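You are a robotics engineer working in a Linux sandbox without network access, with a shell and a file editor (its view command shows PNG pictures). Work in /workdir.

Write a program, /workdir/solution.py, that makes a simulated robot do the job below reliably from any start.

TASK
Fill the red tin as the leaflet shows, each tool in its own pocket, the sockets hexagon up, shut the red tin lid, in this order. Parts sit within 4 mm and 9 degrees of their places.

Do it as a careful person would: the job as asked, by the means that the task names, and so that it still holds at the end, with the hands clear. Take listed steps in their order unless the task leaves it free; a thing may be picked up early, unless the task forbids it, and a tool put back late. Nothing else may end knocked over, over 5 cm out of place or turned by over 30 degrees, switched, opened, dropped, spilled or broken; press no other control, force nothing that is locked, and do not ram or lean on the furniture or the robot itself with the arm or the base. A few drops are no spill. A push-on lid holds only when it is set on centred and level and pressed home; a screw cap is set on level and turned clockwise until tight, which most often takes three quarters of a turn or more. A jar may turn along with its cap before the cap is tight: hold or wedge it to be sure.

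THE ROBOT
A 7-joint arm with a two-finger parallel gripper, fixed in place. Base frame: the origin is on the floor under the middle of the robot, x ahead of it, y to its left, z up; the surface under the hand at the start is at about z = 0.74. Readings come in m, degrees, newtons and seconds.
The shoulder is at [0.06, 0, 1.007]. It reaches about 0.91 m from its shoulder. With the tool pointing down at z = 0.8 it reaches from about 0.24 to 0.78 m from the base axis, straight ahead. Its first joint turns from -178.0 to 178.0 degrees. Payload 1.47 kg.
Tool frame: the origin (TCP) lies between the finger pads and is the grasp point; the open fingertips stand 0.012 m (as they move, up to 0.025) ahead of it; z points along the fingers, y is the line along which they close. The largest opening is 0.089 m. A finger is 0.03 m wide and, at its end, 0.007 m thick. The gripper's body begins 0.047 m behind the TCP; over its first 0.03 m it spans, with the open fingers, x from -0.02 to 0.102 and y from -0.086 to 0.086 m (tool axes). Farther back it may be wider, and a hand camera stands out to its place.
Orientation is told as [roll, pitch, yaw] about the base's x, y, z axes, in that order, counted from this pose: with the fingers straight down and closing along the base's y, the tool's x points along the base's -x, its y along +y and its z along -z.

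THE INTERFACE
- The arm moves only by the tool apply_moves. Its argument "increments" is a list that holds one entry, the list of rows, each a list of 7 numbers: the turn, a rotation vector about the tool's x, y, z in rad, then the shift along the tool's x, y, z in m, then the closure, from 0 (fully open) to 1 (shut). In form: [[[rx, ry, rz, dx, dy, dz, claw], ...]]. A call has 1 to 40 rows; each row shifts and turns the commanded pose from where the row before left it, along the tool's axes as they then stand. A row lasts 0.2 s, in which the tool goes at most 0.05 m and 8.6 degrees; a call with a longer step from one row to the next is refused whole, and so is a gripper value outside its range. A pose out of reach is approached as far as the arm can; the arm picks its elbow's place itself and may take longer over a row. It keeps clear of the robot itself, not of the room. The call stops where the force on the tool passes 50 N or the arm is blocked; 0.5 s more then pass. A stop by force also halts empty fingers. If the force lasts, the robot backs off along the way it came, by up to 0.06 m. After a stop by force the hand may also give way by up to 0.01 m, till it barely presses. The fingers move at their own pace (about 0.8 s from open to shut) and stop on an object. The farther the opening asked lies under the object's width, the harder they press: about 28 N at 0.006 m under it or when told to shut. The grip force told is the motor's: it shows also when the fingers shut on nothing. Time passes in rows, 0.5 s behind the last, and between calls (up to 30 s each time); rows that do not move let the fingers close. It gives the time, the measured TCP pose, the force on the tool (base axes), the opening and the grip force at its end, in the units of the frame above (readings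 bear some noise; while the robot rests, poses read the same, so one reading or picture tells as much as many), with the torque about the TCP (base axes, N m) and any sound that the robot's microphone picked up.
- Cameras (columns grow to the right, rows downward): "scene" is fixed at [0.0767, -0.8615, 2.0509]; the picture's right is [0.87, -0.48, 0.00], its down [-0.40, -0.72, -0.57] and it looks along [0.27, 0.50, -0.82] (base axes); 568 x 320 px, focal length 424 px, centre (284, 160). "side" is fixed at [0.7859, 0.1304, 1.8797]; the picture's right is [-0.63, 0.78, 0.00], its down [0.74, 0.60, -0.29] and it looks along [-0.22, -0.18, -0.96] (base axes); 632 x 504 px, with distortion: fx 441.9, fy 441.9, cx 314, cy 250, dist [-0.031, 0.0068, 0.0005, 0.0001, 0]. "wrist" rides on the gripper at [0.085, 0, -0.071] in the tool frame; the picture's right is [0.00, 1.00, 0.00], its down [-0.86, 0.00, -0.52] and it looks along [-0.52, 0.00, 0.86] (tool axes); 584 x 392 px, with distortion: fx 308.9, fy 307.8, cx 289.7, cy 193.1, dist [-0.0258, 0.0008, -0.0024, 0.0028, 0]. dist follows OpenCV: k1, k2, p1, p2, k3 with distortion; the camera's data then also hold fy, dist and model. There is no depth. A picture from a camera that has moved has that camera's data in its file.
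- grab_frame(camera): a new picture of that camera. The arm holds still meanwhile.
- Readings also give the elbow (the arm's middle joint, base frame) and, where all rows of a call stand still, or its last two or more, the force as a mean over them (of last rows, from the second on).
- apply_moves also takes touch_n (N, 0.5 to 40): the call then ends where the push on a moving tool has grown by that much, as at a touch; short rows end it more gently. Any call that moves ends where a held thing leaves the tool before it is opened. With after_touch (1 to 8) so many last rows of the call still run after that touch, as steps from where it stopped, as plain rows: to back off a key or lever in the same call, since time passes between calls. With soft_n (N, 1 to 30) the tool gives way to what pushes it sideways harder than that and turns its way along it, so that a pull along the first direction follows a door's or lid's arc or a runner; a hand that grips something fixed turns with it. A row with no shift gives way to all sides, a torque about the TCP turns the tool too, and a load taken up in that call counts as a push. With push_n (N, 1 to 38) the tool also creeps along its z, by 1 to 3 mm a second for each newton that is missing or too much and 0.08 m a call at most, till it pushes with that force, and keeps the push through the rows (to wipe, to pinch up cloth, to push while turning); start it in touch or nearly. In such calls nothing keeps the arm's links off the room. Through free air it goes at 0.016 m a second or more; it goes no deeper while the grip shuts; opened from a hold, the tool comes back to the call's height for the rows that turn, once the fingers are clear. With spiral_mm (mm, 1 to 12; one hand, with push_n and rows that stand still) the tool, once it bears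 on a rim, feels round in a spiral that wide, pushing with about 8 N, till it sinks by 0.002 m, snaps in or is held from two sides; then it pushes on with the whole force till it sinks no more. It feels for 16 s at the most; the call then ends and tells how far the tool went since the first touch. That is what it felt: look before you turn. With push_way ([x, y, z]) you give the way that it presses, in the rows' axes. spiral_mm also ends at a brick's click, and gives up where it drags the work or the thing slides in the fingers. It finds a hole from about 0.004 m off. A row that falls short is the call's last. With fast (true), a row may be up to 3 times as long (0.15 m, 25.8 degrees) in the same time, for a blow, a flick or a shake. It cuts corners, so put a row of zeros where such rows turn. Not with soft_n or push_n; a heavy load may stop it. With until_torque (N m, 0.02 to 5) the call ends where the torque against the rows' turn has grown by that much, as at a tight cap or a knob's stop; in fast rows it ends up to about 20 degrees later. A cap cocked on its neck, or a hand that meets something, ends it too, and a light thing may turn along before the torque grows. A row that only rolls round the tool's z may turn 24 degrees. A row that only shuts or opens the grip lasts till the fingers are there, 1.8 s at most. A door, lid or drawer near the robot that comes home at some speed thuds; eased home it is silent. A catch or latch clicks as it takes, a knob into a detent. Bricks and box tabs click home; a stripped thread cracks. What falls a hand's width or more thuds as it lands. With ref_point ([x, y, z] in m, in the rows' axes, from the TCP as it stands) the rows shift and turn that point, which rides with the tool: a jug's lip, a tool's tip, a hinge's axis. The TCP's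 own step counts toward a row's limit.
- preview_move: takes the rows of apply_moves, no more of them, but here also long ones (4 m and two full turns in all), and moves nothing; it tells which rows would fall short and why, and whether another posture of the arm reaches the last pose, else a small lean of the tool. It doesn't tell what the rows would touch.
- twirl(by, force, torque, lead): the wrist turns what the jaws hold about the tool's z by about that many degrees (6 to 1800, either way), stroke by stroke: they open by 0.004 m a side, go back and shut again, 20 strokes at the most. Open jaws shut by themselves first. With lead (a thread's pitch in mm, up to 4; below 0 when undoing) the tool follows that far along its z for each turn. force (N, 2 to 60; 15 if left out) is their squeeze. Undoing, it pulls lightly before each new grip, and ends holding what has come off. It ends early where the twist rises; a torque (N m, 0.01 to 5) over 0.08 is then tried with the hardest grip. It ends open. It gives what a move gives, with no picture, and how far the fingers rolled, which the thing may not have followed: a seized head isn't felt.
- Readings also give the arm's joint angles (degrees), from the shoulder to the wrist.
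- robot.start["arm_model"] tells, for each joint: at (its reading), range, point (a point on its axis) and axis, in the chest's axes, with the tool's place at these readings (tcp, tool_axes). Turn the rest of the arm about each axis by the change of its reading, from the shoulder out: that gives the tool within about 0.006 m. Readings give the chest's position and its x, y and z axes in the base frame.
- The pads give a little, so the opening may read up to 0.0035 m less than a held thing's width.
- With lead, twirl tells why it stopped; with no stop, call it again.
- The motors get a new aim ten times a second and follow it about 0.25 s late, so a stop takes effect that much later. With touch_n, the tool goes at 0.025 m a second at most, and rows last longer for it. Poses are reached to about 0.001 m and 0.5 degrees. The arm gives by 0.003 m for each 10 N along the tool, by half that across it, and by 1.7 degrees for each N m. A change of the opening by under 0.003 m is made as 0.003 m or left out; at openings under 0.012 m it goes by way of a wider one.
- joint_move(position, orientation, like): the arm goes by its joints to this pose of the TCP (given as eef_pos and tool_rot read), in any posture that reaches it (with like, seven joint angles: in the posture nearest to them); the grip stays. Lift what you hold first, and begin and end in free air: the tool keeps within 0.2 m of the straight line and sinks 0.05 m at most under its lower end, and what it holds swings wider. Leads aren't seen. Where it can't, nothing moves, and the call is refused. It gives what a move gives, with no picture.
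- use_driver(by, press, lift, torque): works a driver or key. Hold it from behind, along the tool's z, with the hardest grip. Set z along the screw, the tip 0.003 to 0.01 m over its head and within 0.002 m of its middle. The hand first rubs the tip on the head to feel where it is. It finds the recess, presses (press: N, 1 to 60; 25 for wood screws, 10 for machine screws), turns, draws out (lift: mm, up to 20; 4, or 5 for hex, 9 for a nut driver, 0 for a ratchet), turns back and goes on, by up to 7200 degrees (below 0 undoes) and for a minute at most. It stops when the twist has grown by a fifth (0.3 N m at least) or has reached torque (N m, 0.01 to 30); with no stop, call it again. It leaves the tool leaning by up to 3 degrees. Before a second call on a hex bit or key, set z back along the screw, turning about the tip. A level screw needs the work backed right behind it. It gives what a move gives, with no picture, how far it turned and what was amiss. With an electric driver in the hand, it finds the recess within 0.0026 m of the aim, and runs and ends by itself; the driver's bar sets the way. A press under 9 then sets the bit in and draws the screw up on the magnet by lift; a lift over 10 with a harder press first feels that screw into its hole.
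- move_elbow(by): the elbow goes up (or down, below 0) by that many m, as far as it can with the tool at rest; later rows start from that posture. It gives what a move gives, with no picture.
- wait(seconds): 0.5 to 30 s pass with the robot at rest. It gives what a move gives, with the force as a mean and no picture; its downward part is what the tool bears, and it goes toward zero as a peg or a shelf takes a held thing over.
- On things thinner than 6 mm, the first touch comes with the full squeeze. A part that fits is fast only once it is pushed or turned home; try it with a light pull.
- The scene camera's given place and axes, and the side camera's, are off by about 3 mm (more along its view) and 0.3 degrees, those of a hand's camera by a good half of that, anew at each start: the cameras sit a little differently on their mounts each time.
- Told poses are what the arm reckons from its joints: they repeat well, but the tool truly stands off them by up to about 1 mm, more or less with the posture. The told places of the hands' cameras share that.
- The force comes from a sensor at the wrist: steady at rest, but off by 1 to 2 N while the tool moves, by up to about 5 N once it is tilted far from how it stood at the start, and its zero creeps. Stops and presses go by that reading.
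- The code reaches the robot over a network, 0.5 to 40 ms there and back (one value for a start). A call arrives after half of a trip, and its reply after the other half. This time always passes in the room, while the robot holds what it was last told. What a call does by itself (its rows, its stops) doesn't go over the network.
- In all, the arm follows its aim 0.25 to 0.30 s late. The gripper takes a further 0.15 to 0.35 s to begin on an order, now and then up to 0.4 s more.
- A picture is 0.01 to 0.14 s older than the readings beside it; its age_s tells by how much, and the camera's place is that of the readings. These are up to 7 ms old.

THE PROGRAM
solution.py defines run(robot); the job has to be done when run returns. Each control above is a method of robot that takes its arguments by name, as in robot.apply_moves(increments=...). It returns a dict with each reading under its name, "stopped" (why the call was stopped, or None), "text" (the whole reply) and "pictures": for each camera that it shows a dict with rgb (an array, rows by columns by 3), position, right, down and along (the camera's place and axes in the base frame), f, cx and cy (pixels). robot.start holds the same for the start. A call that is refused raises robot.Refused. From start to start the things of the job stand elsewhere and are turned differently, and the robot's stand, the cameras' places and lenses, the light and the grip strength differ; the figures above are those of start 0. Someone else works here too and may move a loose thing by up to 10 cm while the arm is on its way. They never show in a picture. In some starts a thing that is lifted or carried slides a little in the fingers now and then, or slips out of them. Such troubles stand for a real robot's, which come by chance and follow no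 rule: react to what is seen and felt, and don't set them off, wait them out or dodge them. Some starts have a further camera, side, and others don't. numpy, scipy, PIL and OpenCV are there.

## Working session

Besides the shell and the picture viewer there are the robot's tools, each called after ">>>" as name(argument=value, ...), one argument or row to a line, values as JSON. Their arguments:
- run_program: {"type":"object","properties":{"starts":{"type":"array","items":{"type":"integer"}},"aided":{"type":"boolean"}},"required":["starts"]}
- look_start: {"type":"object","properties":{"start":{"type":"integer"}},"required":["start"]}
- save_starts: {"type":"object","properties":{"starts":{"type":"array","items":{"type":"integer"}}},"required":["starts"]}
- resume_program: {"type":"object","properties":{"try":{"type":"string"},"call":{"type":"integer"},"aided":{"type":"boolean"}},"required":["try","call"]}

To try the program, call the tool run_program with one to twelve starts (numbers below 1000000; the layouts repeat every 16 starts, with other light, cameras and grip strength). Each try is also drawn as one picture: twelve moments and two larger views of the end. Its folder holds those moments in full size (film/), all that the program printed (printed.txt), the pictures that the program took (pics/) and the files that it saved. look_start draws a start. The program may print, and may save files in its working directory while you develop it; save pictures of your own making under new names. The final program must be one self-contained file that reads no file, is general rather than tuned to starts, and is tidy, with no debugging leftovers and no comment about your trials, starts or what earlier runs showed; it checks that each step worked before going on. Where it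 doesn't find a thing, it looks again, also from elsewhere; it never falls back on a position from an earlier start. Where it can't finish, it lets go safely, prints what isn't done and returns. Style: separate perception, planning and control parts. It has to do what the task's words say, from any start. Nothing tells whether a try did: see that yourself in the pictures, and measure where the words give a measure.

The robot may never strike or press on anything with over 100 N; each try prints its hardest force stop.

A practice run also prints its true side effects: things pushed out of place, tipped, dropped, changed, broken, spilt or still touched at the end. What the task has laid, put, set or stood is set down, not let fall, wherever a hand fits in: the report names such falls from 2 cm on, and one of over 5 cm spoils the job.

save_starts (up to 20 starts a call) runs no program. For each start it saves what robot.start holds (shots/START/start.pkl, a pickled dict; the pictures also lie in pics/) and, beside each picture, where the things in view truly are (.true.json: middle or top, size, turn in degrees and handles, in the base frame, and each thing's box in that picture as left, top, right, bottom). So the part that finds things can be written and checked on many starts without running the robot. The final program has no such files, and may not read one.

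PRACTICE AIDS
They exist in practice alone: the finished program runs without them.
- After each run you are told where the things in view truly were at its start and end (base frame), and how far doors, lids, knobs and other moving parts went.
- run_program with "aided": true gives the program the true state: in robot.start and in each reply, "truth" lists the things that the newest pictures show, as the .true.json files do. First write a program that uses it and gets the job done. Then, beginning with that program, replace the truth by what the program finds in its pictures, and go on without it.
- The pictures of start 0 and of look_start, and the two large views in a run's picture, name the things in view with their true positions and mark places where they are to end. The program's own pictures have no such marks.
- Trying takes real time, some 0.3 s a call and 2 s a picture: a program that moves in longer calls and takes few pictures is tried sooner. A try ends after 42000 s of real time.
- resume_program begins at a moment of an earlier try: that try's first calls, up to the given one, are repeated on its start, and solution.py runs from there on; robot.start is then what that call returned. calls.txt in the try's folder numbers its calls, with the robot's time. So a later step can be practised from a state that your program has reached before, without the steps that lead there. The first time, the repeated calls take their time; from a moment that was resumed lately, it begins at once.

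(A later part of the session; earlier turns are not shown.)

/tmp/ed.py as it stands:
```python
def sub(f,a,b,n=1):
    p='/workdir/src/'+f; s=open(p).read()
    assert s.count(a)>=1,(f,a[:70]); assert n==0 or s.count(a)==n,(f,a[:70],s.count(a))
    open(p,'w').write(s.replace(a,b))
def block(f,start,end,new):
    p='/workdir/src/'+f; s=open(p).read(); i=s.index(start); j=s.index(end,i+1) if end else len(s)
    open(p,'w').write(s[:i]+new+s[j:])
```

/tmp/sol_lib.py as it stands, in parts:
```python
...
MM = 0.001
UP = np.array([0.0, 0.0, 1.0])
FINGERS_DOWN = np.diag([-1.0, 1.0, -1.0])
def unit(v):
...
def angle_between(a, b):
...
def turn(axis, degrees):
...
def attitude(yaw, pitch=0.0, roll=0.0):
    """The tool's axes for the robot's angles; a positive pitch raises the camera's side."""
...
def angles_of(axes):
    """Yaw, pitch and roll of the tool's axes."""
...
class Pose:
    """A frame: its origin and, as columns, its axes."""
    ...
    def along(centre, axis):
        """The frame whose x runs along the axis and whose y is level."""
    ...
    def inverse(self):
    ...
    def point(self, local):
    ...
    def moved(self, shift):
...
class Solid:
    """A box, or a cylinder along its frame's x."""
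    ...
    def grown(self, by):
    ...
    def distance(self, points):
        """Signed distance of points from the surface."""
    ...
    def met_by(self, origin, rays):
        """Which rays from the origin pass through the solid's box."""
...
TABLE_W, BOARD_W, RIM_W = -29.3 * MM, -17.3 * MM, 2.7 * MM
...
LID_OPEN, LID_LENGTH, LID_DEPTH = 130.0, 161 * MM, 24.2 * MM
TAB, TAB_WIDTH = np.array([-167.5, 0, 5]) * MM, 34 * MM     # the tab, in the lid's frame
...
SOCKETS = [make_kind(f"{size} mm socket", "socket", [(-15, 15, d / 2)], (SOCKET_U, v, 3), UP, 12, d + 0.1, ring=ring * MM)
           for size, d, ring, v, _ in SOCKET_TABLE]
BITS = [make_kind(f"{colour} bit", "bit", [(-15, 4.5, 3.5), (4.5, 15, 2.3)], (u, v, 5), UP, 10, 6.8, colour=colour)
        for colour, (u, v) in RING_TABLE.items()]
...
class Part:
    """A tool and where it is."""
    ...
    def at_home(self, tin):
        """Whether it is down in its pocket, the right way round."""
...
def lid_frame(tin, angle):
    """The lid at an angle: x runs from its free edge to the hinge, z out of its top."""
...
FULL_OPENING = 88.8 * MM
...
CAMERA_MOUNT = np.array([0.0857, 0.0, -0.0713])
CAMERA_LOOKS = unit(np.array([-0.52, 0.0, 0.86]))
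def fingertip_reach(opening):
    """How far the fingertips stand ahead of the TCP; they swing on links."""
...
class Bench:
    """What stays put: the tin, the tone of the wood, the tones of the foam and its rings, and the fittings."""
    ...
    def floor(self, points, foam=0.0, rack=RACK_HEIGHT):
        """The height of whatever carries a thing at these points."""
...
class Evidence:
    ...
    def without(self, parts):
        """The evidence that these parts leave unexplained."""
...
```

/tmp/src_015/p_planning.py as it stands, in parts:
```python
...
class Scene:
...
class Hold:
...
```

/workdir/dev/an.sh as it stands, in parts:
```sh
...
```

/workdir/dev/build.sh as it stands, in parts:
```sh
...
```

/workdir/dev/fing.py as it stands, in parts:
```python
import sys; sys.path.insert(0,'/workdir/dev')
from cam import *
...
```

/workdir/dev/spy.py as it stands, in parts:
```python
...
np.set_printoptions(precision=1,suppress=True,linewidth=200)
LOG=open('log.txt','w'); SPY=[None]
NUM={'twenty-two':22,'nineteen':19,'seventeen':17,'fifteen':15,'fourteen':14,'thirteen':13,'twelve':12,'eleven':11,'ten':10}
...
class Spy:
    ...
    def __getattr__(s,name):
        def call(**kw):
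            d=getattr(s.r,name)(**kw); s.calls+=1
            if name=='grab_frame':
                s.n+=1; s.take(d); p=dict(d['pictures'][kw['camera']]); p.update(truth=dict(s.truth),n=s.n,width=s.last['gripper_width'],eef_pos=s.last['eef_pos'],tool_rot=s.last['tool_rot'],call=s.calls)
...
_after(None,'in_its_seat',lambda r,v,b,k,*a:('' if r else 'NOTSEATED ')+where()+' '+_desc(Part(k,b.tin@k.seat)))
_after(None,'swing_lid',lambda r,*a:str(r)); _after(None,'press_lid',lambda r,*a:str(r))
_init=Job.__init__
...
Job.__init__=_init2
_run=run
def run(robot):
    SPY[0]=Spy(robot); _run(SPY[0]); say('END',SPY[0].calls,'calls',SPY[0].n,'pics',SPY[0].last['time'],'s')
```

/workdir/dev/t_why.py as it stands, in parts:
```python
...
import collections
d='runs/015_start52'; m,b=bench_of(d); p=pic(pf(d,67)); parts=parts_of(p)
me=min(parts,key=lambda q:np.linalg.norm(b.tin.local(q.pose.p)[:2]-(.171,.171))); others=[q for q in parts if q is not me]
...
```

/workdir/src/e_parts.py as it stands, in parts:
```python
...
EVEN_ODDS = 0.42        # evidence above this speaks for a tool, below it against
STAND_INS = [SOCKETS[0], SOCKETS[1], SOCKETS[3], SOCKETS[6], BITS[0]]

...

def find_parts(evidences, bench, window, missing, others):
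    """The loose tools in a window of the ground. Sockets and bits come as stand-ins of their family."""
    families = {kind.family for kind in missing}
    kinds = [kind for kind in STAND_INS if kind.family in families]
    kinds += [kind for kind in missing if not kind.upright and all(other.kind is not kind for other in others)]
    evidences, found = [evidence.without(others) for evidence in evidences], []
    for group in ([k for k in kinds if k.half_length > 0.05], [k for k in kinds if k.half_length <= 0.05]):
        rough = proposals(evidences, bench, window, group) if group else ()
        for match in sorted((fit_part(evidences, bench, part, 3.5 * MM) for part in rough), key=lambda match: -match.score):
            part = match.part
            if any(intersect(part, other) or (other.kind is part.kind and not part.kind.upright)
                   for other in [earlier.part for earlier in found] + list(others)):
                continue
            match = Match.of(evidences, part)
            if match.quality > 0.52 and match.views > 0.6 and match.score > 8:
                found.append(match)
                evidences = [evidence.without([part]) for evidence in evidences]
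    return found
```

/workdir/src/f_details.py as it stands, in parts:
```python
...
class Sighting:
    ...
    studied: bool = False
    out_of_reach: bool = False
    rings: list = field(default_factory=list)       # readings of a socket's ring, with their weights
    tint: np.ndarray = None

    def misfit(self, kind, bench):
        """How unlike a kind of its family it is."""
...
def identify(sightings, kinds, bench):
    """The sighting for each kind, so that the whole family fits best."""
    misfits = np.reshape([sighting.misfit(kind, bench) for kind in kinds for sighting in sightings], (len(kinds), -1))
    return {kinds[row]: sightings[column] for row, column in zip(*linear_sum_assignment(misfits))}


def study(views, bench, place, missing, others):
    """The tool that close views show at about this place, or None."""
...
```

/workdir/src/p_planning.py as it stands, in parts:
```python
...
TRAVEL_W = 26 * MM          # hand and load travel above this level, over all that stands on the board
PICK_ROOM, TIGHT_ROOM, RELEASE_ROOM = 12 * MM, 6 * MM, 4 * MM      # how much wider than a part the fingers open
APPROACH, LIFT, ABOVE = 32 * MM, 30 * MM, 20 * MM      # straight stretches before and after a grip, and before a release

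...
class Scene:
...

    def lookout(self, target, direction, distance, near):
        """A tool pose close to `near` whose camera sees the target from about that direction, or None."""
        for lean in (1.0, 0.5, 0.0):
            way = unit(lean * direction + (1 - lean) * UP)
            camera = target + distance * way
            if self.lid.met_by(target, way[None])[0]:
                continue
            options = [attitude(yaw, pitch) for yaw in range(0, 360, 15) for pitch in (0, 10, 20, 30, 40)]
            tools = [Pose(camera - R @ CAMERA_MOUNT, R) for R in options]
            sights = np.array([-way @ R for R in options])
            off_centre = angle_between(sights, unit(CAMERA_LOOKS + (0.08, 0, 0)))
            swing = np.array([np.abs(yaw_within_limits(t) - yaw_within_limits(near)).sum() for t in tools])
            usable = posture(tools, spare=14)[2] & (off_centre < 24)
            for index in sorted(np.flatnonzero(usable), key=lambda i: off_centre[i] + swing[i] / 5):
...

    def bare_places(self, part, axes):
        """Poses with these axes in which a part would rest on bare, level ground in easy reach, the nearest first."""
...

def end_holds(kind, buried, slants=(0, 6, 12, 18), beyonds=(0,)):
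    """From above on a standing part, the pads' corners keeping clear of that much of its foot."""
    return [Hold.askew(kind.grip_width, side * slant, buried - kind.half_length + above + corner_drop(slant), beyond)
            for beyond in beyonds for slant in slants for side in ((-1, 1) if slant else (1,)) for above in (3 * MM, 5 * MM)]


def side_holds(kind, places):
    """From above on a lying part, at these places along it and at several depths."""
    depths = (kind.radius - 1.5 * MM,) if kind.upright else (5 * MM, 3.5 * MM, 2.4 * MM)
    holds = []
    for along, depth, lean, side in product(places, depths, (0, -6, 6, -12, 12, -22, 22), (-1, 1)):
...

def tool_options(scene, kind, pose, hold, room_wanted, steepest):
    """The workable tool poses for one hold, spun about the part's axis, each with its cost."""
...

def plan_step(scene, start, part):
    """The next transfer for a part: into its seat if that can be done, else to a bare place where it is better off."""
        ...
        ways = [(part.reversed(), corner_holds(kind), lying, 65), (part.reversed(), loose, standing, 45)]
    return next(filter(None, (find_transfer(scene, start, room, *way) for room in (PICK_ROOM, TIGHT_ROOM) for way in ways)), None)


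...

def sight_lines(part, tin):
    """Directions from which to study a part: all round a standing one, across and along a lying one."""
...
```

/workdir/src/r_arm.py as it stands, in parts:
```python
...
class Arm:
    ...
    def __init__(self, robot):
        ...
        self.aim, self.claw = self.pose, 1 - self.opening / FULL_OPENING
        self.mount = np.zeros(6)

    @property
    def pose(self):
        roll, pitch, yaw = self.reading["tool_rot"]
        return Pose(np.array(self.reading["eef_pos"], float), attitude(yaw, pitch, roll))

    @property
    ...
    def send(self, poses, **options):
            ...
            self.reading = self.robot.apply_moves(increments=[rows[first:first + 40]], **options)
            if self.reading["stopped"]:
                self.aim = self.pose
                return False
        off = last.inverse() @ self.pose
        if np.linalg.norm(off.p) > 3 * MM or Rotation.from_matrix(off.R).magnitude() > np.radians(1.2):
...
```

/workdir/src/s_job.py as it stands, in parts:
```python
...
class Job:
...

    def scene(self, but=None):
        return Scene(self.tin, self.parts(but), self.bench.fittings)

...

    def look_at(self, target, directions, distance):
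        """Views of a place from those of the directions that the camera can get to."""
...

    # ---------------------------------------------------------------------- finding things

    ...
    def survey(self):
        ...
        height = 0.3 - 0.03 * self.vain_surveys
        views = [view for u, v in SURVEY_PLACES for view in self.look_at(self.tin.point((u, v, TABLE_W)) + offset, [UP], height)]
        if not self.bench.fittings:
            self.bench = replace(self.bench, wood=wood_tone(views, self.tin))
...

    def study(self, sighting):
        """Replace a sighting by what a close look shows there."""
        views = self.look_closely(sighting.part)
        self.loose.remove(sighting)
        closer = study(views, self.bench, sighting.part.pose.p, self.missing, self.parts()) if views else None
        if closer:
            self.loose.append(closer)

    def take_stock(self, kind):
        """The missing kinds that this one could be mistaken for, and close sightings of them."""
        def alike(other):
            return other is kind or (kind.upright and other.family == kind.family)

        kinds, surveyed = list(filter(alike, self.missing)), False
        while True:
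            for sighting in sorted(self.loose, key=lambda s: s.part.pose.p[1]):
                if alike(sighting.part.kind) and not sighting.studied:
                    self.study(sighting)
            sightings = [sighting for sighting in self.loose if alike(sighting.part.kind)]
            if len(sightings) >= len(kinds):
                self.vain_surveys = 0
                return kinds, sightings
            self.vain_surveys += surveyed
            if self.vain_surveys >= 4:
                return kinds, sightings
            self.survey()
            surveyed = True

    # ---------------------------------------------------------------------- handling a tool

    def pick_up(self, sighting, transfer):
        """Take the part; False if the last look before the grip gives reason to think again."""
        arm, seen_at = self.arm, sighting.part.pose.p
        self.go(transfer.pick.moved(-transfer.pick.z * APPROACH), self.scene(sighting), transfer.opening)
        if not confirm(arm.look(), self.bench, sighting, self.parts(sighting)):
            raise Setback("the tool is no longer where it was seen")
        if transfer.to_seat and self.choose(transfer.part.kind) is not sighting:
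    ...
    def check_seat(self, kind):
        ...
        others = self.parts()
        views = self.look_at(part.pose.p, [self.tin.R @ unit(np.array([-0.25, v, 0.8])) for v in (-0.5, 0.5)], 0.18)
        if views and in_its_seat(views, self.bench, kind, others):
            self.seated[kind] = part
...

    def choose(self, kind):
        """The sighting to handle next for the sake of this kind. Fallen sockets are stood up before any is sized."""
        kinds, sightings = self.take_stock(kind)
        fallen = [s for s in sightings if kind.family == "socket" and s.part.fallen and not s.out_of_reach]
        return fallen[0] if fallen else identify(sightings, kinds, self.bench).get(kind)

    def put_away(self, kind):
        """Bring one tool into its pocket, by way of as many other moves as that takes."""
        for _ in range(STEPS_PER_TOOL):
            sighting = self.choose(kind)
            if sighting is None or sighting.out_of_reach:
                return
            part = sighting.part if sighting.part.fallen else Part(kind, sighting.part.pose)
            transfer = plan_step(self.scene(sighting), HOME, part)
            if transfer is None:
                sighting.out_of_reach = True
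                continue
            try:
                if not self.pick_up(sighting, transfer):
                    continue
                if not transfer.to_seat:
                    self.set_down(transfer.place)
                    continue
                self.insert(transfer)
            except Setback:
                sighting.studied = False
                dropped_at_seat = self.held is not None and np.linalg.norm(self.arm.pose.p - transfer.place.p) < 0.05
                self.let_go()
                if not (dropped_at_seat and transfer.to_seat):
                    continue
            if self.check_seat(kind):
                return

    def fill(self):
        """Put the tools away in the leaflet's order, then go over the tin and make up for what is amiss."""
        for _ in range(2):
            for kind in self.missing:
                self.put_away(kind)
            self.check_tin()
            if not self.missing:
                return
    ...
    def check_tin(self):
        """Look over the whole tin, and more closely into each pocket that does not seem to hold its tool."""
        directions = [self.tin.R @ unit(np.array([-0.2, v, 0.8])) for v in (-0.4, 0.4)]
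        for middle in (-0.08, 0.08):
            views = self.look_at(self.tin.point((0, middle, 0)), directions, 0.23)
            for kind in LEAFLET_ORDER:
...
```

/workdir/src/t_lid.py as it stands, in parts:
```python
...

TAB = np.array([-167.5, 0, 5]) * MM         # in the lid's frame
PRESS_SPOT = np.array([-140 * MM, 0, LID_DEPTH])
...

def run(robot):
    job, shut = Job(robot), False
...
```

```bash
cd /workdir && python3 - <<'E'
import sys; sys.path.insert(0,'/workdir/dev')
from ed import *
# ---------------- parts: prior for the rack, looser survey
block('e_parts.py','def find_parts(',None,'''def find_parts(evidences, bench, window, missing, others):
    """The loose tools in a window of the ground. Sockets and bits come as stand-ins of their family."""
    def merit(match):
        part = match.part
        in_rack = part.kind.family == "bit" and part.standing and any(rack.distance(part.pose.p) < 0.01 for rack in bench.racks)
        return match.score * (2.5 if in_rack else 1)

    families = {kind.family for kind in missing}
    kinds = [kind for kind in STAND_INS if kind.family in families]
    kinds += [kind for kind in missing if not kind.upright and all(other.kind is not kind for other in others)]
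    evidences, found = [evidence.without(others) for evidence in evidences], []
    for group in ([k for k in kinds if k.half_length > 0.05], [k for k in kinds if k.half_length <= 0.05]):
        rough = proposals(evidences, bench, window, group) if group else ()
        for match in sorted((fit_part(evidences, bench, part, 3.5 * MM) for part in rough), key=merit, reverse=True):
            part = match.part
            if any(intersect(part, other) or (other.kind is part.kind and not part.kind.upright)
                   for other in [earlier.part for earlier in found] + list(others)):
                continue
            match = Match.of(evidences, part)
            if match.quality > 0.48 and match.views > 0.6 and match.score > 8:
                found.append(match)
                evidences = [evidence.without([part]) for evidence in evidences]
    return found

''')
sub('e_parts.py','SOCKETS[3], SOCKETS[6], BITS[0]]','SOCKETS[3], SOCKETS[7], BITS[0]]')
sub('f_details.py','''    out_of_reach: bool = False
''','''    out_of_reach: bool = False
    failed_grips: list = field(default_factory=list)
''')
sub('f_details.py','''    def misfit(self, kind, bench):''','''    @property
    def given_up(self):
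        return self.out_of_reach or len(self.failed_grips) >= 4

    def misfit(self, kind, bench):''')
sub('f_details.py','''    misfits = np.reshape([sighting.misfit(kind, bench) for kind in kinds for sighting in sightings], (len(kinds), -1))
''','''    misfits = np.array([[sighting.misfit(kind, bench) + 3 * sighting.given_up for sighting in sightings] for kind in kinds])
''')
# ---------------- planner
block('p_planning.py','    def lookout(','    def bare_places','''    def lookout(self, target, direction, distance, near):
        """A tool pose close to `near` whose camera sees the target from that direction, or None."""
        if self.lid.grown(12 * MM).met_by(target, direction[None])[0]:
            return None
        options = [attitude(yaw, pitch) for yaw in range(0, 360, 15) for pitch in (0, 10, 20, 30, 40, 50)]
        tools = [Pose(target + distance * direction - R @ CAMERA_MOUNT, R) for R in options]
        off_centre = angle_between(-direction @ np.array(options), unit(CAMERA_LOOKS + (0.08, 0, 0)))
        swing = np.array([np.abs(yaw_within_limits(t) - yaw_within_limits(near)).sum() for t in tools])
        usable = posture(tools, spare=14)[2] & (off_centre < 24)
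        ranked = sorted(np.flatnonzero(usable), key=lambda index: off_centre[index] + swing[index] / 5)
        return next((tools[index] for index in ranked if self.room([tools[index]], FULL_OPENING) > 8 * MM), None)

''')
block('p_planning.py','def end_holds(','def side_holds','''def end_holds(kind, buried, slants=(0, 6, 12, 18), beyonds=(0,)):
    """From above on a standing part, the pads' corners keeping clear of that much of its foot."""
    foot, top = kind.body[0, :2]
    places = [(slant, foot + buried + above + corner_drop(slant), beyond)
              for beyond in beyonds for slant in slants for above in (3 * MM, 5 * MM, 9 * MM)]
    return [Hold.askew(kind.grip_width, side * slant, along, beyond) for slant, along, beyond in places
            if top - along > 0.17 * (top - foot) for side in ((-1, 1) if slant else (1,))]


''')
block('p_planning.py','def tool_options(','def plan_step','''def tool_options(scene, kind, pose, hold, room_wanted, steepest, twist=0):
    """The workable tool poses for one hold, spun about the part's axis, each with its cost.

    With a twist, the pads stand that much askew to the part and square it up as they close.
    """
    if abs(pose.x[2]) > 0.8:
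        spins = np.arange(0, 360, 15) + angles_of(scene.tin.R @ FINGERS_DOWN)[0]
    else:
        spins = np.add.outer([0, 180], [0] if kind.head else [0, -5, 5, -10, 10, -17, 17, -25, 25]).ravel()
    pivot = np.array([hold.tool.point((0, 0, fingertip_reach(hold.width) - 7 * MM))[0], 0, 0])
    tools = [pose @ Pose(pivot, turn((1, 0, 0), spin) @ turn(UP, askew)) @ hold.tool.moved(-pivot)
             for spin in spins for askew in {twist, -twist}]
    options = []
    for tool, joints, reached in zip(tools, *posture(tools)[::2]):
        lean = angle_between(tool.z, -UP)
        if not reached or lean > steepest or scene.room([tool], hold.width) <= 0:
            continue
        way = [tool] + [tool.moved(share * APPROACH * back) for back in (-tool.z, UP) for share in (0.5, 1)]
        room = scene.room(way, hold.width + room_wanted) if posture(way + [tool.moved(UP * 0.05)])[2].all() else -1
        if room > 0:
            strain = (max(abs(joints[6]) - 110, 0) + max(abs(joints[4]) - 70, 0) + max(30 - joints[5], 0)) / 10
            options.append((tool, lean / 3 + max(12 - room / MM, 0) + strain))
    return options


def find_transfer(scene, start, failed_grips, room, twist, part, holds, goals, steepest):
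    """The best way to bring a part to the first goal that one of the holds can serve; with no goals, to its seat.

    A long tool may be left a few millimetres above its seat where the foam has no room for the fingers.
    """
    kind, to_seat = part.kind, goals is None
    drops = (0, 3 * MM, 5 * MM, 7 * MM) if to_seat and not kind.upright else (0,)
    picks = {hold: tool_options(scene, kind, part.pose, hold, room, steepest, twist) for hold in holds}
    picks = {hold: options for hold, options in picks.items() if options}

    @cache
    def approachable(pick, width):
        return scene.route(start, pick.moved(-pick.z * APPROACH), width + room) is not None

    def candidates(hold, goal):
        for drop in drops:
            places = tool_options(scene, kind, goal.moved(UP * drop), hold, RELEASE_ROOM, steepest)
            for pick, pick_cost in picks[hold]:
                tried = sum(abs(pick.y @ grip.y) > 0.85 and pick.z @ grip.z > 0.98 for grip in failed_grips)
                pick_angles = yaw_within_limits(pick)
                for place, place_cost in places:
                    yaw, _, roll = np.abs(pick_angles - angles_at(place))
                    cost = holds.index(hold) / 8 + drop / MM + pick_cost + place_cost + roll / 3 + 15 * tried
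                    yield (cost + yaw / (3 if kind.family == "bit" else 60),
                           Transfer(part, hold.width, hold.width + room, pick, place, goal.moved(UP * drop), to_seat))
            if places:
                return

    angles_at = cache(yaw_within_limits)
    for goal in () if not picks else [scene.tin @ kind.seat] if to_seat else goals:
        ranked = sorted((candidate for hold in picks for candidate in candidates(hold, goal)), key=lambda pair: pair[0])
        for transfer in islice((transfer for _, transfer in ranked if approachable(transfer.pick, transfer.width)), 12):
            held = gripped(kind, transfer.pick.inverse() @ part.pose)
            if scene.route(transfer.pick.moved(UP * LIFT), transfer.place.moved(UP * ABOVE), transfer.width, held):
                return transfer
    return None


''')
sub('p_planning.py','def plan_step(scene, start, part):','def plan_step(scene, start, part, failed_grips=()):')
sub('p_planning.py','''    return next(filter(None, (find_transfer(scene, start, room, *way) for room in (PICK_ROOM, TIGHT_ROOM) for way in ways)), None)
''','''    transfers = (find_transfer(scene, start, failed_grips, room, twist, *way)
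                 for room, twist in PICK_STYLES if kind.upright or not twist for way in ways)
    return next(filter(None, transfers), None)
''')
sub('p_planning.py','''PICK_ROOM, TIGHT_ROOM, RELEASE_ROOM = 12 * MM, 6 * MM, 4 * MM      # how much wider than a part the fingers open
''','''PICK_ROOM, RELEASE_ROOM = 12 * MM, 4 * MM      # how much wider than a part the fingers open
PICK_STYLES = ((PICK_ROOM, 0), (6 * MM, 0), (9 * MM, 7), (12 * MM, 14))     # room and twist, from plain to awkward
''')
block('p_planning.py','def sight_lines(',None,'''def sight_lines(ahead, bearings, slope=0.65):
    """Directions to look from, in order of preference: at these bearings from a level direction, then steeper ones."""
    sides = [turn(UP, bearing) @ ahead for bearing in bearings]
    return [unit(UP + lean * side) for lean in (slope, slope / 2) for side in sides] + [UP]


def lid_swing(tin, start, end):
    """Tool poses that swing the lid by its tab, with one clear of it at either end, or None.

    The tab is held in that corner of the pads which points along the lid half way through the swing.
    """
    middle = (start + end) / 2
    pad_x, best_pitch = (-10.5 * MM, 135 - middle) if middle > 70 else (12 * MM, 45 - middle)
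    steps = [(start, 0.03)] + [(angle, 0) for angle in np.linspace(start, end, int(abs(start - end) / 2.5) + 2)] + [(end, 0.03)]
    for more in (0, -6, 6, -12, 12):
        axes = tin.R @ attitude(180, best_pitch + more)
        tools = [Pose(lid_frame(tin, angle).point(TAB - (out, 0, 0)) - axes @ (pad_x, 0, 21 * MM), axes) for angle, out in steps]
        if posture(tools)[2].all():
            return tools
    return None

''')
# ---------------- arm
sub('r_arm.py','''        self.mount = np.zeros(6)
''','''        self.mount = np.zeros(6)
        self.clicks = 0
''')
sub('r_arm.py','''            if self.reading["stopped"]:
                self.aim = self.pose
                return False
''','''            self.clicks += "click" in str(self.reading.get("heard"))
            if self.reading["stopped"]:
                self.aim = self.pose
                return False
''')
# ---------------- job
block('s_job.py','    def look_at(','    # ---------------------------------------------------------------------- finding things','''    def look_at(self, target, directions, distance, count=1):
        """So many views of a place, from the first directions that the camera can get to and that lie well apart."""
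        views, taken, scene = [], [], self.scene()
        for direction in directions:
            if len(views) < count and all(angle_between(direction, other) > 17 for other in taken):
                tool = scene.lookout(target, direction, distance, self.arm.aim)
                if tool is not None:
                    with suppress(Setback):
                        self.go(tool, scene, FULL_OPENING)
                        views.append(self.arm.look())
                        taken.append(direction)
        return views

    def look_closely(self, sighting):
        """Views from round a standing part, or across and along a lying one; from new sides after a failed grip."""
        part, anew = sighting.part, turn(UP, 20 * len(sighting.failed_grips))
        if part.standing:
            directions = sight_lines(anew @ self.tin.x, (100, 180, -100, 45, -45, 140, -140, 0))
            return self.look_at(part.pose.p + UP * 0.01, directions, 0.165, 3)
        directions = sight_lines(anew @ part.pose.y, (0, 90, 180, 270, 45, 135, 225, 315))
        return self.look_at(part.pose.p, directions, 0.21 if part.kind.half_length > 0.05 else 0.165, 4)

    def look_into_tin(self, place, distance):
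        return self.look_at(self.tin.point(place), sight_lines(self.tin.x, (-140, 70, 140, -70, 180), 0.6), distance, 2)

''')
sub('s_job.py','''        views = [view for u, v in SURVEY_PLACES for view in self.look_at(self.tin.point((u, v, TABLE_W)) + offset, [UP], height)]
''','''        directions = [UP] + sight_lines(-self.tin.x, (0, 60, -60), 0.3)
        views = [view for u, v in SURVEY_PLACES
                 for view in self.look_at(self.tin.point((u, v, TABLE_W)) + offset, directions, height)]
''')
block('s_job.py','    def study(','    # ---------------------------------------------------------------------- handling a tool','''    def study(self, sighting):
        """Replace a sighting by what a close look shows there."""
        views = self.look_closely(sighting)
        self.loose.remove(sighting)
        closer = study(views, self.bench, sighting.part.pose.p, self.missing, self.parts()) if views else None
        if closer:
            self.loose.append(replace(closer, failed_grips=sighting.failed_grips))

    def study_all(self, wanted):
        for sighting in sorted(self.loose, key=lambda s: s.part.pose.p[1]):
            if wanted(sighting.part) and not sighting.studied:
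                self.study(sighting)

    def take_stock(self, kind):
        """The missing kinds that this one could be mistaken for, and close sightings of them."""
        def alike(other):
            return other is kind or (kind.upright and other.family == kind.family)

        kinds, surveyed = list(filter(alike, self.missing)), False
        while True:
            self.study_all(lambda part: alike(part.kind))
            sightings = [sighting for sighting in self.loose if alike(sighting.part.kind)]
            if len([s for s in sightings if len(s.failed_grips) < 4]) >= len(kinds):
                self.vain_surveys = 0
                return kinds, sightings
            self.vain_surveys += surveyed
            if self.vain_surveys >= 4:
                return kinds, sightings
            if self.vain_surveys == 1:
                self.study_all(lambda part: True)       # it may have been taken for a tool of another family
            if self.vain_surveys == 2:
                self.loose = [s for s in self.loose if s.given_up]
            self.survey()
            surveyed = True

''')
sub('s_job.py','''        views = self.look_at(part.pose.p, [self.tin.R @ unit(np.array([-0.25, v, 0.8])) for v in (-0.5, 0.5)], 0.18)
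''','''        views = self.look_into_tin(kind.seat.p, 0.21 if kind.half_length > 0.05 else 0.18)
''')
block('s_job.py','    def choose(','    def fill(','''    def choose(self, kind):
        """The sighting to handle next for the sake of this kind. Fallen sockets are stood up before any is sized."""
        kinds, sightings = self.take_stock(kind)
        fallen = [s for s in sightings if kind.family == "socket" and s.part.fallen and not s.given_up]
        return fallen[0] if fallen else identify(sightings, kinds, self.bench).get(kind)

    def carry_out(self, sighting, transfer):
        """Make one transfer; True if the part may now be in its pocket."""
        try:
            if not self.pick_up(sighting, transfer):
                return False
            if transfer.to_seat:
                self.insert(transfer)
            else:
                self.set_down(transfer.place)
            return transfer.to_seat
        except Setback:
            sighting.studied = False
            sighting.failed_grips.append(transfer.pick)
            lost_at_seat = self.held is not None and np.linalg.norm(self.arm.pose.p - transfer.place.p) < 0.05
            self.let_go()
            return lost_at_seat and transfer.to_seat

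    def put_away(self, kind):
        """Bring one tool into its pocket, by way of as many other moves as that takes."""
        for _ in range(STEPS_PER_TOOL):
            sighting = self.choose(kind)
            if sighting is None or sighting.given_up:
                return
            part = sighting.part if sighting.part.fallen else Part(kind, sighting.part.pose)
            if part.kind is kind and part.at_home(self.tin):
                self.loose.remove(sighting)
                self.seated[kind] = part
                return
            self.study_all(lambda other: np.linalg.norm(other.pose.p - part.pose.p) < 0.05 and other.kind.upright)
            transfer = plan_step(self.scene(sighting), HOME, part, sighting.failed_grips)
            sighting.out_of_reach = transfer is None
            if transfer and self.carry_out(sighting, transfer) and self.check_seat(kind):
                return

''')
sub('s_job.py','''        directions = [self.tin.R @ unit(np.array([-0.2, v, 0.8])) for v in (-0.4, 0.4)]
''','')
sub('s_job.py','self.look_at(self.tin.point((0, middle, 0)), directions, 0.23)','self.look_into_tin((0, middle, 0), 0.23)')
# ---------------- lid
block('t_lid.py','TAB = np','def run(','''PRESS_SPOT = np.array([-140 * MM, 0, LID_DEPTH])        # in the lid's frame
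LID_BALANCED, LID_AJAR = 80.0, 4.0


def see_lid(job, expected):
    """The lid's angle from a look from above: the expected one, unless the picture clearly says otherwise."""
    job.go(Pose(job.tin.point((-0.1, 0, 0.3)), job.tin.R @ attitude(180, 25)), job.scene(lid_angle=expected), FULL_OPENING)
    seen = lid_angle(job.arm.look(), job.tin)
    return expected if abs(seen - expected) < 6 else seen


def swing_lid(job, start, end):
    """Take the lid by the edges of its tab and swing it. False if the tab isn't there."""
    arm, tools = job.arm, lid_swing(job.tin, start, end)
    if tools is None:
        raise Setback("the lid is out of reach")
    job.go(tools[0], job.scene(lid_angle=start), TAB_WIDTH + 10 * MM)
    if arm.feel(tools[1], 4, 4 * MM) < 3 * MM:
        arm.set_opening(0)
    holding = abs(arm.opening - TAB_WIDTH) < 4 * MM
    if holding:
        arm.send(tools[2:-1] + [tools[-2]], soft_n=5)
    arm.set_opening(TAB_WIDTH + 10 * MM)
    arm.shift(tools[-1].p - tools[-2].p if holding else tools[0].p - tools[1].p)
    return holding


def press_lid(job, latched):
    """Press the lid down with the closed fingers, harder each time, until it has clicked and stays down."""
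    arm, clicks = job.arm, job.arm.clicks
    home = Pose(lid_frame(job.tin, 0).point(PRESS_SPOT) + UP * fingertip_reach(0), job.tin.R @ attitude(180))
    job.go(home.moved(UP * 0.07), job.scene(lid_angle=15), 0)
    for force in (10, 22, 38):
        arm.feel(home.moved(-UP * 0.025), force)
        arm.shift(UP * 0.015)
        arm.feel(home.moved(-UP * 5 * MM), 2, 1.5 * MM)
        down = abs(arm.pose.p[2] - home.p[2]) < 1.8 * MM
        if down and (latched or arm.clicks > clicks):
            break
    arm.shift(UP * 0.12)
    return down


def shut_lid(job):
    """Swing the lid over, ease it down with a second grip, and press it home."""
    angle, clicks = LID_OPEN, job.arm.clicks
    for miss in (0, 0, 0, 2, -2, 4, -4):
        angle = see_lid(job, angle)
        if angle < 15:
            return press_lid(job, job.arm.clicks > clicks)
        end = LID_BALANCED if angle > 95 else LID_AJAR
        with suppress(Setback):
            angle = end if swing_lid(job, angle + miss, end) else angle
    return False


''')
sub('s_job.py','''    def scene(self, but=None):
        return Scene(self.tin, self.parts(but), self.bench.fittings)''','''    def scene(self, but=None, lid_angle=LID_OPEN):
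        return Scene(self.tin, self.parts(but), self.bench.fittings, lid_angle)''')
E
cat > dev/t_plan3.py <<'E'
# standing sockets anywhere in the scatter region
from lib import *
import collections
rng=np.random.default_rng(int(sys.argv[1])); m,b0=bench_of('runs/015_start52'); cnt=collections.Counter(); T=[]
for it in range(int(sys.argv[2])):
    tin=Pose(np.array([rng.choice([.555,.605]),-.232+.05*rng.integers(5),.7693]),np.eye(3))
    if tin.p[0]>.6 and tin.p[1]>-.05: continue
    fit=[Solid(tin@b0.tin.inverse()@f.frame,f.half) for f in b0.fittings]; b=Bench(tin,None,None,fit)
    k=SOCKETS[rng.integers(9)]; u,v=(rng.uniform(165,203),rng.uniform(162,260)) if rng.random()<.6 else (rng.uniform(60,203),rng.uniform(160,400))
    c=tin.point((u*MM,v*MM,0)); c[2]=b.floor(c)+.015
    if np.hypot(c[0]-.06,c[1])>.755 or min(f.distance(c*(1,1,0)+UP*.76) for f in fit)<k.radius+.006: continue
    others=[Part(j,Pose.along(tin.point((.137,.185+.03*i,0)),UP)) for i,j in enumerate(BITS)]+[Part(j,tin@j.seat) for j in SOCKETS[:SOCKETS.index(k)]]
    sc=Scene(tin,others,fit); t0=time.time(); t=plan_step(sc,HOME,Part(k,Pose.along(c,UP))); T.append(time.time()-t0)
    cnt['FAIL' if t is None else ('S' if t.to_seat else 'T')+'%.0f'%((t.opening-t.width)*1e3)]+=1
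    if t is None: print(k.name,round(u),round(v),tin.p[:2],flush=True)
print(cnt,np.percentile(T,[50,90,100]))
E
python3 - <<'E'
import sys; sys.path.insert(0,'/workdir/dev')
from lib import *
for x in (.555,.605):
    for y in (-.232,-.032):
        tin=Pose(np.array([x,y,.7693]),np.eye(3))
        for a,b in ((130,80),(80,4)):
            t=lid_swing(tin,a,b); sc=Scene(tin,lid_angle=a)
            print(x,y,a,t and (angles_of(t[0].R).round(),posture([t[0],t[-1]])[0].round()[:,3:6].tolist(),sc.route(HOME,t[0],.089) is not None))
E
export OMP_NUM_THREADS=1 OPENBLAS_NUM_THREADS=1; timeout 500 python3 dev/t_plan3.py 0 130
```

```text
0.555 -0.232 130 (array([180.,  30.,   0.]), [[79.0, 17.0, 36.0], [116.0, 24.0, 33.0]], True)
0.555 -0.232 80 (array([180.,   3.,   0.]), [[90.0, 1.0, 69.0], [138.0, 3.0, 32.0]], True)
0.555 -0.032 130 (array([180.,  30.,   0.]), [[94.0, 3.0, 27.0], [129.0, 4.0, 25.0]], True)
0.555 -0.032 80 (array([180.,   3.,   0.]), [[103.0, 0.0, 65.0], [152.0, 1.0, 29.0]], True)
0.605 -0.232 130 (array([180.,  30.,   0.]), [[59.0, 14.0, 44.0], [105.0, 21.0, 34.0]], True)
0.605 -0.232 80 (array([180.,   3.,   0.]), [[75.0, 1.0, 73.0], [129.0, 3.0, 35.0]], True)
0.605 -0.032 130 (array([180.,  30.,   0.]), [[77.0, 2.0, 34.0], [119.0, 4.0, 26.0]], True)
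0.605 -0.032 80 (array([180.,   3.,   0.]), [[89.0, 0.0, 68.0], [142.0, 0.0, 31.0]], True)
Counter({'S12': 83, 'T12': 8, 'T6': 1}) [0.67 1.07 2.08]
```

```bash
cd /workdir && python3 - <<'E'
import sys; sys.path.insert(0,'/workdir/dev')
from ed import *
sub('p_planning.py','(-10.5 * MM, 135 - middle) if middle > 70 else (12 * MM, 45 - middle)','(-10.5 * MM, 129 - middle) if middle > 70 else (12 * MM, 43 - middle)')
s=open('/workdir/dev/spy.py').read()
s=s.replace("_after(None,'swing_lid'","_after(None,'lid_angle',lambda r,*a:str(r)); _after(None,'swing_lid'")
s=s.replace("""_run=run
def run(robot):
    SPY[0]=Spy(robot); _run(SPY[0]);""","""_run=run
class Stop(BaseException): pass
def run(robot):
    SPY[0]=Spy(robot)
    try: _run(SPY[0])
    except Stop: say('CUT OFF')
    say('CPU',round(_time.process_time()));""")
s=s.replace("            d=getattr(s.r,name)(**kw); s.calls+=1\n","            if s.n>=PIC_LIMIT: raise Stop()\n            d=getattr(s.r,name)(**kw); s.calls+=1\n").replace("LOG=open(","PIC_LIMIT=330\nLOG=open(")
open('/workdir/dev/spy.py','w').write(s)
E
dev/build.sh dev/spy.py
```

```text
2001 solution.py
```

>>> run_program(
  starts=[68,71,74,75],
  aided=true,
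)

```text
start 68: the program crashed; ended at 235 s after 116 calls; force stops 0; side effects: none; picture: runs/017_start68/film.png
truly, at the start (base frame, m): twenty-two millimetre chrome socket middle [0.782, 0.086, 0.767], turned -90.0 degrees; nineteen millimetre chrome socket middle [0.575, 0.209, 0.753], turned 179.0 degrees; seventeen millimetre chrome socket middle [0.493, 0.058, 0.755], turned 153.0 degrees; fifteen millimetre chrome socket middle [0.776, -0.011, 0.767], turned -169.0 degrees; fourteen millimetre chrome socket middle [0.499, 0.226, 0.755], turned 171.0 degrees; thirteen millimetre chrome socket middle [0.475, 0.144, 0.755], turned -125.0 degrees; twelve millimetre chrome socket middle [0.659, 0.048, 0.767], turned 79.0 degrees; eleven millimetre chrome socket middle [0.616, -0.004, 0.767], turned -103.0 degrees; ten millimetre chrome socket middle [0.509, 0.123, 0.767], turned 6.0 degrees; red cross bit middle [0.742, 0.033, 0.769], turned -90.0 degrees; yellow hex bit middle [0.742, 0.153, 0.769], turned -90.0 degrees; green star bit middle [0.742, 0.063, 0.769], turned -90.0 degrees; blue flat bit middle [0.742, 0.003, 0.769], turned -90.0 degrees; orange square bit middle [0.742, 0.093, 0.769], turned -90.0 degrees; white triangle bit middle [0.742, 0.123, 0.769], turned -90.0 degrees; large knurled ratchet middle [0.631, -0.382, 0.771], turned 0.0 degrees
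truly, at the end (base frame, m): twenty-two millimetre chrome socket middle [0.782, 0.086, 0.767], turned -90.0 degrees; nineteen millimetre chrome socket middle [0.575, 0.209, 0.753], turned 179.0 degrees; seventeen millimetre chrome socket middle [0.493, 0.058, 0.755], turned 153.0 degrees; fifteen millimetre chrome socket middle [0.776, -0.011, 0.767], turned -169.0 degrees; fourteen millimetre chrome socket middle [0.499, 0.226, 0.755], turned 171.0 degrees; thirteen millimetre chrome socket middle [0.475, 0.144, 0.755], turned -125.0 degrees; twelve millimetre chrome socket middle [0.659, 0.048, 0.767], turned 79.0 degrees; eleven millimetre chrome socket middle [0.616, -0.004, 0.767], turned -103.0 degrees; ten millimetre chrome socket middle [0.509, 0.123, 0.767], turned 6.0 degrees; large knurled ratchet middle [0.631, -0.382, 0.771], turned 0.0 degrees; small knurled ratchet middle [0.619, -0.434, 0.772], turned 0.0 degrees; long chrome extension middle [0.432, -0.432, 0.747], turned 116.0 degrees; short chrome extension middle [0.534, -0.576, 0.747], turned 21.0 degrees; red tin lid middle [0.753, -0.182, 0.822], turned to 130.0 degrees (shut 0.0, open 130.0); red tin middle [0.605, -0.182, 0.762], turned -90.0 degrees; grey work board middle [0.667, -0.182, 0.752], turned -90.0 degrees
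truly, parts that move: red tin lid turns from 0 (shut) to 130 (open) degrees: 130 at the start, 130 to 130 on the way, 130 at the end
Traceback (most recent call last):
  File "solution.py", line 1999, in run
    try: _run(SPY[0])
         ~~~~^^^^^^^^
  File "solution.py", line 1912, in run
    job.fill()
    ~~~~~~~~^^
  File "solution.py", line 1831, in fill
    self.put_away(kind)
    ~~~~~~~~~~~~~^^^^^^
  File "solution.py", line 1977, in _put2
    def _put2(s,k): SPY[0].kind=k.name.replace(' ','')[:9]; _put(s,k)
                                                            ~~~~^^^^^
  File "solution.py", line 1822, in put_away
    transfer = plan_step(self.scene(sighting), HOME, part, sighting.failed_grips)
  File "solution.py", line 1970, in outer
    t=_time.process_time(); r=inner(*a,**k); line=report(r,*a)
                                                  ~~~~~~^^^^^^
TypeError: <lambda>() takes 4 positional arguments but 5 were given

start 71: the program crashed; ended at 221 s after 111 calls; force stops 0; side effects: none; picture: runs/017_start71/film.png
truly, at the start (base frame, m): twenty-two millimetre chrome socket middle [0.612, 0.208, 0.767], turned -54.0 degrees; nineteen millimetre chrome socket middle [0.538, 0.21, 0.767], turned 92.0 degrees; seventeen millimetre chrome socket middle [0.552, 0.266, 0.767], turned 83.0 degrees; fifteen millimetre chrome socket middle [0.749, 0.083, 0.767], turned 15.0 degrees; fourteen millimetre chrome socket middle [0.446, 0.283, 0.755], turned -30.0 degrees; thirteen millimetre chrome socket middle [0.434, -0.031, 0.755], turned 144.0 degrees; twelve millimetre chrome socket middle [0.75, 0.173, 0.767], turned 23.0 degrees; eleven millimetre chrome socket middle [0.583, 0.096, 0.767], turned -32.0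 degrees; ten millimetre chrome socket middle [0.484, 0.3, 0.755], turned -120.0 degrees; red cross bit middle [0.692, 0.133, 0.769], turned -90.0 degrees; yellow hex bit middle [0.692, 0.253, 0.769], turned -90.0 degrees; green star bit middle [0.692, 0.163, 0.769], turned -90.0 degrees; blue flat bit middle [0.692, 0.103, 0.769], turned -90.0 degrees; orange square bit middle [0.692, 0.193, 0.769], turned -90.0 degrees; white triangle bit middle [0.692, 0.223, 0.769], turned -90.0 degrees; large knurled ratchet middle [0.581, -0.282, 0.771], turned 0.0 degrees
truly, at the end (base frame, m): twenty-two millimetre chrome socket middle [0.612, 0.208, 0.767], turned -54.0 degrees; nineteen millimetre chrome socket middle [0.538, 0.21, 0.767], turned 92.0 degrees; seventeen millimetre chrome socket middle [0.552, 0.266, 0.767], turned 83.0 degrees; fifteen millimetre chrome socket middle [0.749, 0.083, 0.767], turned 15.0 degrees; fourteen millimetre chrome socket middle [0.446, 0.283, 0.755], turned -30.0 degrees; thirteen millimetre chrome socket middle [0.434, -0.031, 0.755], turned 144.0 degrees; twelve millimetre chrome socket middle [0.75, 0.173, 0.767], turned 23.0 degrees; eleven millimetre chrome socket middle [0.583, 0.096, 0.767], turned -32.0 degrees; ten millimetre chrome socket middle [0.484, 0.3, 0.755], turned -120.0 degrees; large knurled ratchet middle [0.581, -0.282, 0.771], turned 0.0 degrees; small knurled ratchet middle [0.569, -0.334, 0.772], turned 0.0 degrees; long chrome extension middle [0.567, -0.376, 0.765], turned 0.0 degrees; short chrome extension middle [0.524, -0.458, 0.754], turned 136.0 degrees; red tin lid middle [0.703, -0.082, 0.822], turned to 130.0 degrees (shut 0.0, open 130.0); red tin middle [0.555, -0.082, 0.762], turned -90.0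 degrees; grey work board middle [0.617, -0.082, 0.752], turned -90.0 degrees
truly, parts that move: red tin lid turns from 0 (shut) to 130 (open) degrees: 130 at the start, 130 to 130 on the way, 130 at the end
Traceback (most recent call last):
  File "solution.py", line 1999, in run
    try: _run(SPY[0])
         ~~~~^^^^^^^^
  File "solution.py", line 1912, in run
    job.fill()
    ~~~~~~~~^^
  File "solution.py", line 1831, in fill
    self.put_away(kind)
    ~~~~~~~~~~~~~^^^^^^
  File "solution.py", line 1977, in _put2
    def _put2(s,k): SPY[0].kind=k.name.replace(' ','')[:9]; _put(s,k)
                                                            ~~~~^^^^^
  File "solution.py", line 1822, in put_away
    transfer = plan_step(self.scene(sighting), HOME, part, sighting.failed_grips)
  File "solution.py", line 1970, in outer
    t=_time.process_time(); r=inner(*a,**k); line=report(r,*a)
                                                  ~~~~~~^^^^^^
TypeError: <lambda>() takes 4 positional arguments but 5 were given

start 74: the program crashed; ended at 253 s after 132 calls; force stops 0; side effects: none; picture: runs/017_start74/film.png
truly, at the start (base frame, m): twenty-two millimetre chrome socket middle [0.782, 0.161, 0.767], turned 140.0 degrees; nineteen millimetre chrome socket middle [0.508, 0.071, 0.767], turned 72.0 degrees; seventeen millimetre chrome socket middle [0.609, 0.193, 0.767], turned -90.0 degrees; fifteen millimetre chrome socket middle [0.786, 0.077, 0.767], turned -44.0 degrees; fourteen millimetre chrome socket middle [0.547, 0.241, 0.755], turned 107.0 degrees; thirteen millimetre chrome socket middle [0.597, 0.043, 0.767], turned 118.0 degrees; twelve millimetre chrome socket middle [0.707, 0.165, 0.767], turned 88.0 degrees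; eleven millimetre chrome socket middle [0.62, 0.084, 0.767], turned 5.0 degrees; ten millimetre chrome socket middle [0.476, 0.133, 0.755], turned -29.0 degrees; red cross bit middle [0.742, 0.083, 0.769], turned -90.0 degrees; yellow hex bit middle [0.742, 0.203, 0.769], turned -90.0 degrees; green star bit middle [0.742, 0.113, 0.769], turned -90.0 degrees; blue flat bit middle [0.742, 0.053, 0.769], turned -90.0 degrees; white triangle bit middle [0.742, 0.173, 0.769], turned -90.0 degrees; large knurled ratchet middle [0.631, -0.332, 0.771], turned 0.0 degrees; small knurled ratchet middle [0.619, -0.384, 0.772], turned 0.0 degrees
truly, at the end (base frame, m): twenty-two millimetre chrome socket middle [0.782, 0.161, 0.767], turned 140.0 degrees; nineteen millimetre chrome socket middle [0.508, 0.071, 0.767], turned 72.0 degrees; seventeen millimetre chrome socket middle [0.609, 0.193, 0.767], turned -90.0 degrees; fifteen millimetre chrome socket middle [0.786, 0.077, 0.767], turned -44.0 degrees; fourteen millimetre chrome socket middle [0.547, 0.241, 0.755], turned 107.0 degrees; thirteen millimetre chrome socket middle [0.597, 0.043, 0.767], turned 118.0 degrees; twelve millimetre chrome socket middle [0.707, 0.165, 0.767], turned 88.0 degrees; eleven millimetre chrome socket middle [0.62, 0.084, 0.767], turned 5.0 degrees; ten millimetre chrome socket middle [0.476, 0.133, 0.755], turned -29.0 degrees; red cross bit middle [0.742, 0.083, 0.769], turned -90.0 degrees; yellow hex bit middle [0.742, 0.203, 0.769], turned -90.0 degrees; green star bit middle [0.742, 0.113, 0.769], turned -90.0 degrees; orange square bit middle [0.742, 0.143, 0.769], turned -90.0 degrees; white triangle bit middle [0.742, 0.173, 0.769], turned -90.0 degrees; large knurled ratchet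 middle [0.631, -0.332, 0.771], turned 0.0 degrees; small knurled ratchet middle [0.619, -0.384, 0.772], turned 0.0 degrees
truly, parts that move: red tin lid turns from 0 (shut) to 130 (open) degrees: 130 at the start, 130 to 130 on the way, 130 at the end
Traceback (most recent call last):
  File "solution.py", line 1999, in run
    try: _run(SPY[0])
         ~~~~^^^^^^^^
  File "solution.py", line 1912, in run
    job.fill()
    ~~~~~~~~^^
  File "solution.py", line 1831, in fill
    self.put_away(kind)
    ~~~~~~~~~~~~~^^^^^^
  File "solution.py", line 1977, in _put2
    def _put2(s,k): SPY[0].kind=k.name.replace(' ','')[:9]; _put(s,k)
                                                            ~~~~^^^^^
  File "solution.py", line 1822, in put_away
    transfer = plan_step(self.scene(sighting), HOME, part, sighting.failed_grips)
  File "solution.py", line 1970, in outer
    t=_time.process_time(); r=inner(*a,**k); line=report(r,*a)
                                                  ~~~~~~^^^^^^
TypeError: <lambda>() takes 4 positional arguments but 5 were given

start 75: the program crashed; ended at 243 s after 120 calls; force stops 0; side effects: none; picture: runs/017_start75/film.png
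truly, at the start (base frame, m): twenty-two millimetre chrome socket middle [0.793, 0.207, 0.767], turned -36.0 degrees; nineteen millimetre chrome socket middle [0.509, 0.107, 0.767], turned 159.0 degrees; seventeen millimetre chrome socket middle [0.609, 0.193, 0.767], turned -90.0 degrees; fifteen millimetre chrome socket middle [0.669, 0.077, 0.767], turned -90.0 degrees; fourteen millimetre chrome socket middle [0.55, 0.249, 0.755], turned -126.0 degrees; thirteen millimetre chrome socket middle [0.598, 0.26, 0.749], turned 177.0 degrees; twelve millimetre chrome socket middle [0.682, 0.212, 0.767], turned 92.0 degrees; eleven millimetre chrome socket middle [0.804, 0.052, 0.767], turned -5.0 degrees; ten millimetre chrome socket middle [0.532, 0.164, 0.767], turned -58.0 degrees; yellow hex bit middle [0.742, 0.203, 0.769], turned -90.0 degrees; blue flat bit middle [0.742, 0.053, 0.769], turned -90.0 degrees; large knurled ratchet middle [0.631, -0.332, 0.771], turned 0.0 degrees; small knurled ratchet middle [0.619, -0.384, 0.772], turned 0.0 degrees; long chrome extension middle [0.485, -0.295, 0.747], turned 79.0 degrees; short chrome extension middle [0.566, -0.526, 0.747], turned 1.0 degrees; red tin lid middle [0.753, -0.132, 0.822], turned to 130.0 degrees (shut 0.0, open 130.0)
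truly, at the end (base frame, m): twenty-two millimetre chrome socket middle [0.793, 0.207, 0.767], turned -36.0 degrees; nineteen millimetre chrome socket middle [0.509, 0.107, 0.767], turned 159.0 degrees; seventeen millimetre chrome socket middle [0.609, 0.193, 0.767], turned -90.0 degrees; fifteen millimetre chrome socket middle [0.669, 0.077, 0.767], turned -90.0 degrees; fourteen millimetre chrome socket middle [0.55, 0.249, 0.755], turned -126.0 degrees; thirteen millimetre chrome socket middle [0.598, 0.26, 0.749], turned 177.0 degrees; twelve millimetre chrome socket middle [0.682, 0.212, 0.767], turned 92.0 degrees; eleven millimetre chrome socket middle [0.804, 0.052, 0.767], turned -5.0 degrees; ten millimetre chrome socket middle [0.532, 0.164, 0.767], turned -58.0 degrees; red cross bit middle [0.742, 0.083, 0.769], turned -90.0 degrees; green star bit middle [0.742, 0.113, 0.769], turned -90.0 degrees; blue flat bit middle [0.742, 0.053, 0.769], turned -90.0 degrees; orange square bit middle [0.742, 0.143, 0.769], turned -90.0 degrees; white triangle bit middle [0.742, 0.173, 0.769], turned -90.0 degrees; large knurled ratchet middle [0.631, -0.332, 0.771], turned 0.0 degrees; small knurled ratchet middle [0.619, -0.384, 0.772], turned 0.0 degrees
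truly, parts that move: red tin lid turns from 0 (shut) to 130 (open) degrees: 130 at the start, 130 to 130 on the way, 130 at the end
Traceback (most recent call last):
  File "solution.py", line 1999, in run
    try: _run(SPY[0])
         ~~~~^^^^^^^^
  File "solution.py", line 1912, in run
    job.fill()
    ~~~~~~~~^^
  File "solution.py", line 1831, in fill
    self.put_away(kind)
    ~~~~~~~~~~~~~^^^^^^
  File "solution.py", line 1977, in _put2
    def _put2(s,k): SPY[0].kind=k.name.replace(' ','')[:9]; _put(s,k)
                                                            ~~~~^^^^^
  File "solution.py", line 1822, in put_away
    transfer = plan_step(self.scene(sighting), HOME, part, sighting.failed_grips)
  File "solution.py", line 1970, in outer
    t=_time.process_time(); r=inner(*a,**k); line=report(r,*a)
                                                  ~~~~~~^^^^^^
TypeError: <lambda>() takes 4 positional arguments but 5 were given
```

```bash
cd /workdir; dev/an.sh runs/017*; grep -h -e lid -e CPU runs/017*/log.txt | grep '^##' | tr '\n' ' '
```

```text
== runs/017_start68
== runs/017_start71
== runs/017_start74
== runs/017_start75
SETBACK 22mmsocke there is no clear way for the arm call 53 pic 20 ['go', 'look_at', 'look_closely', 'study']
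```

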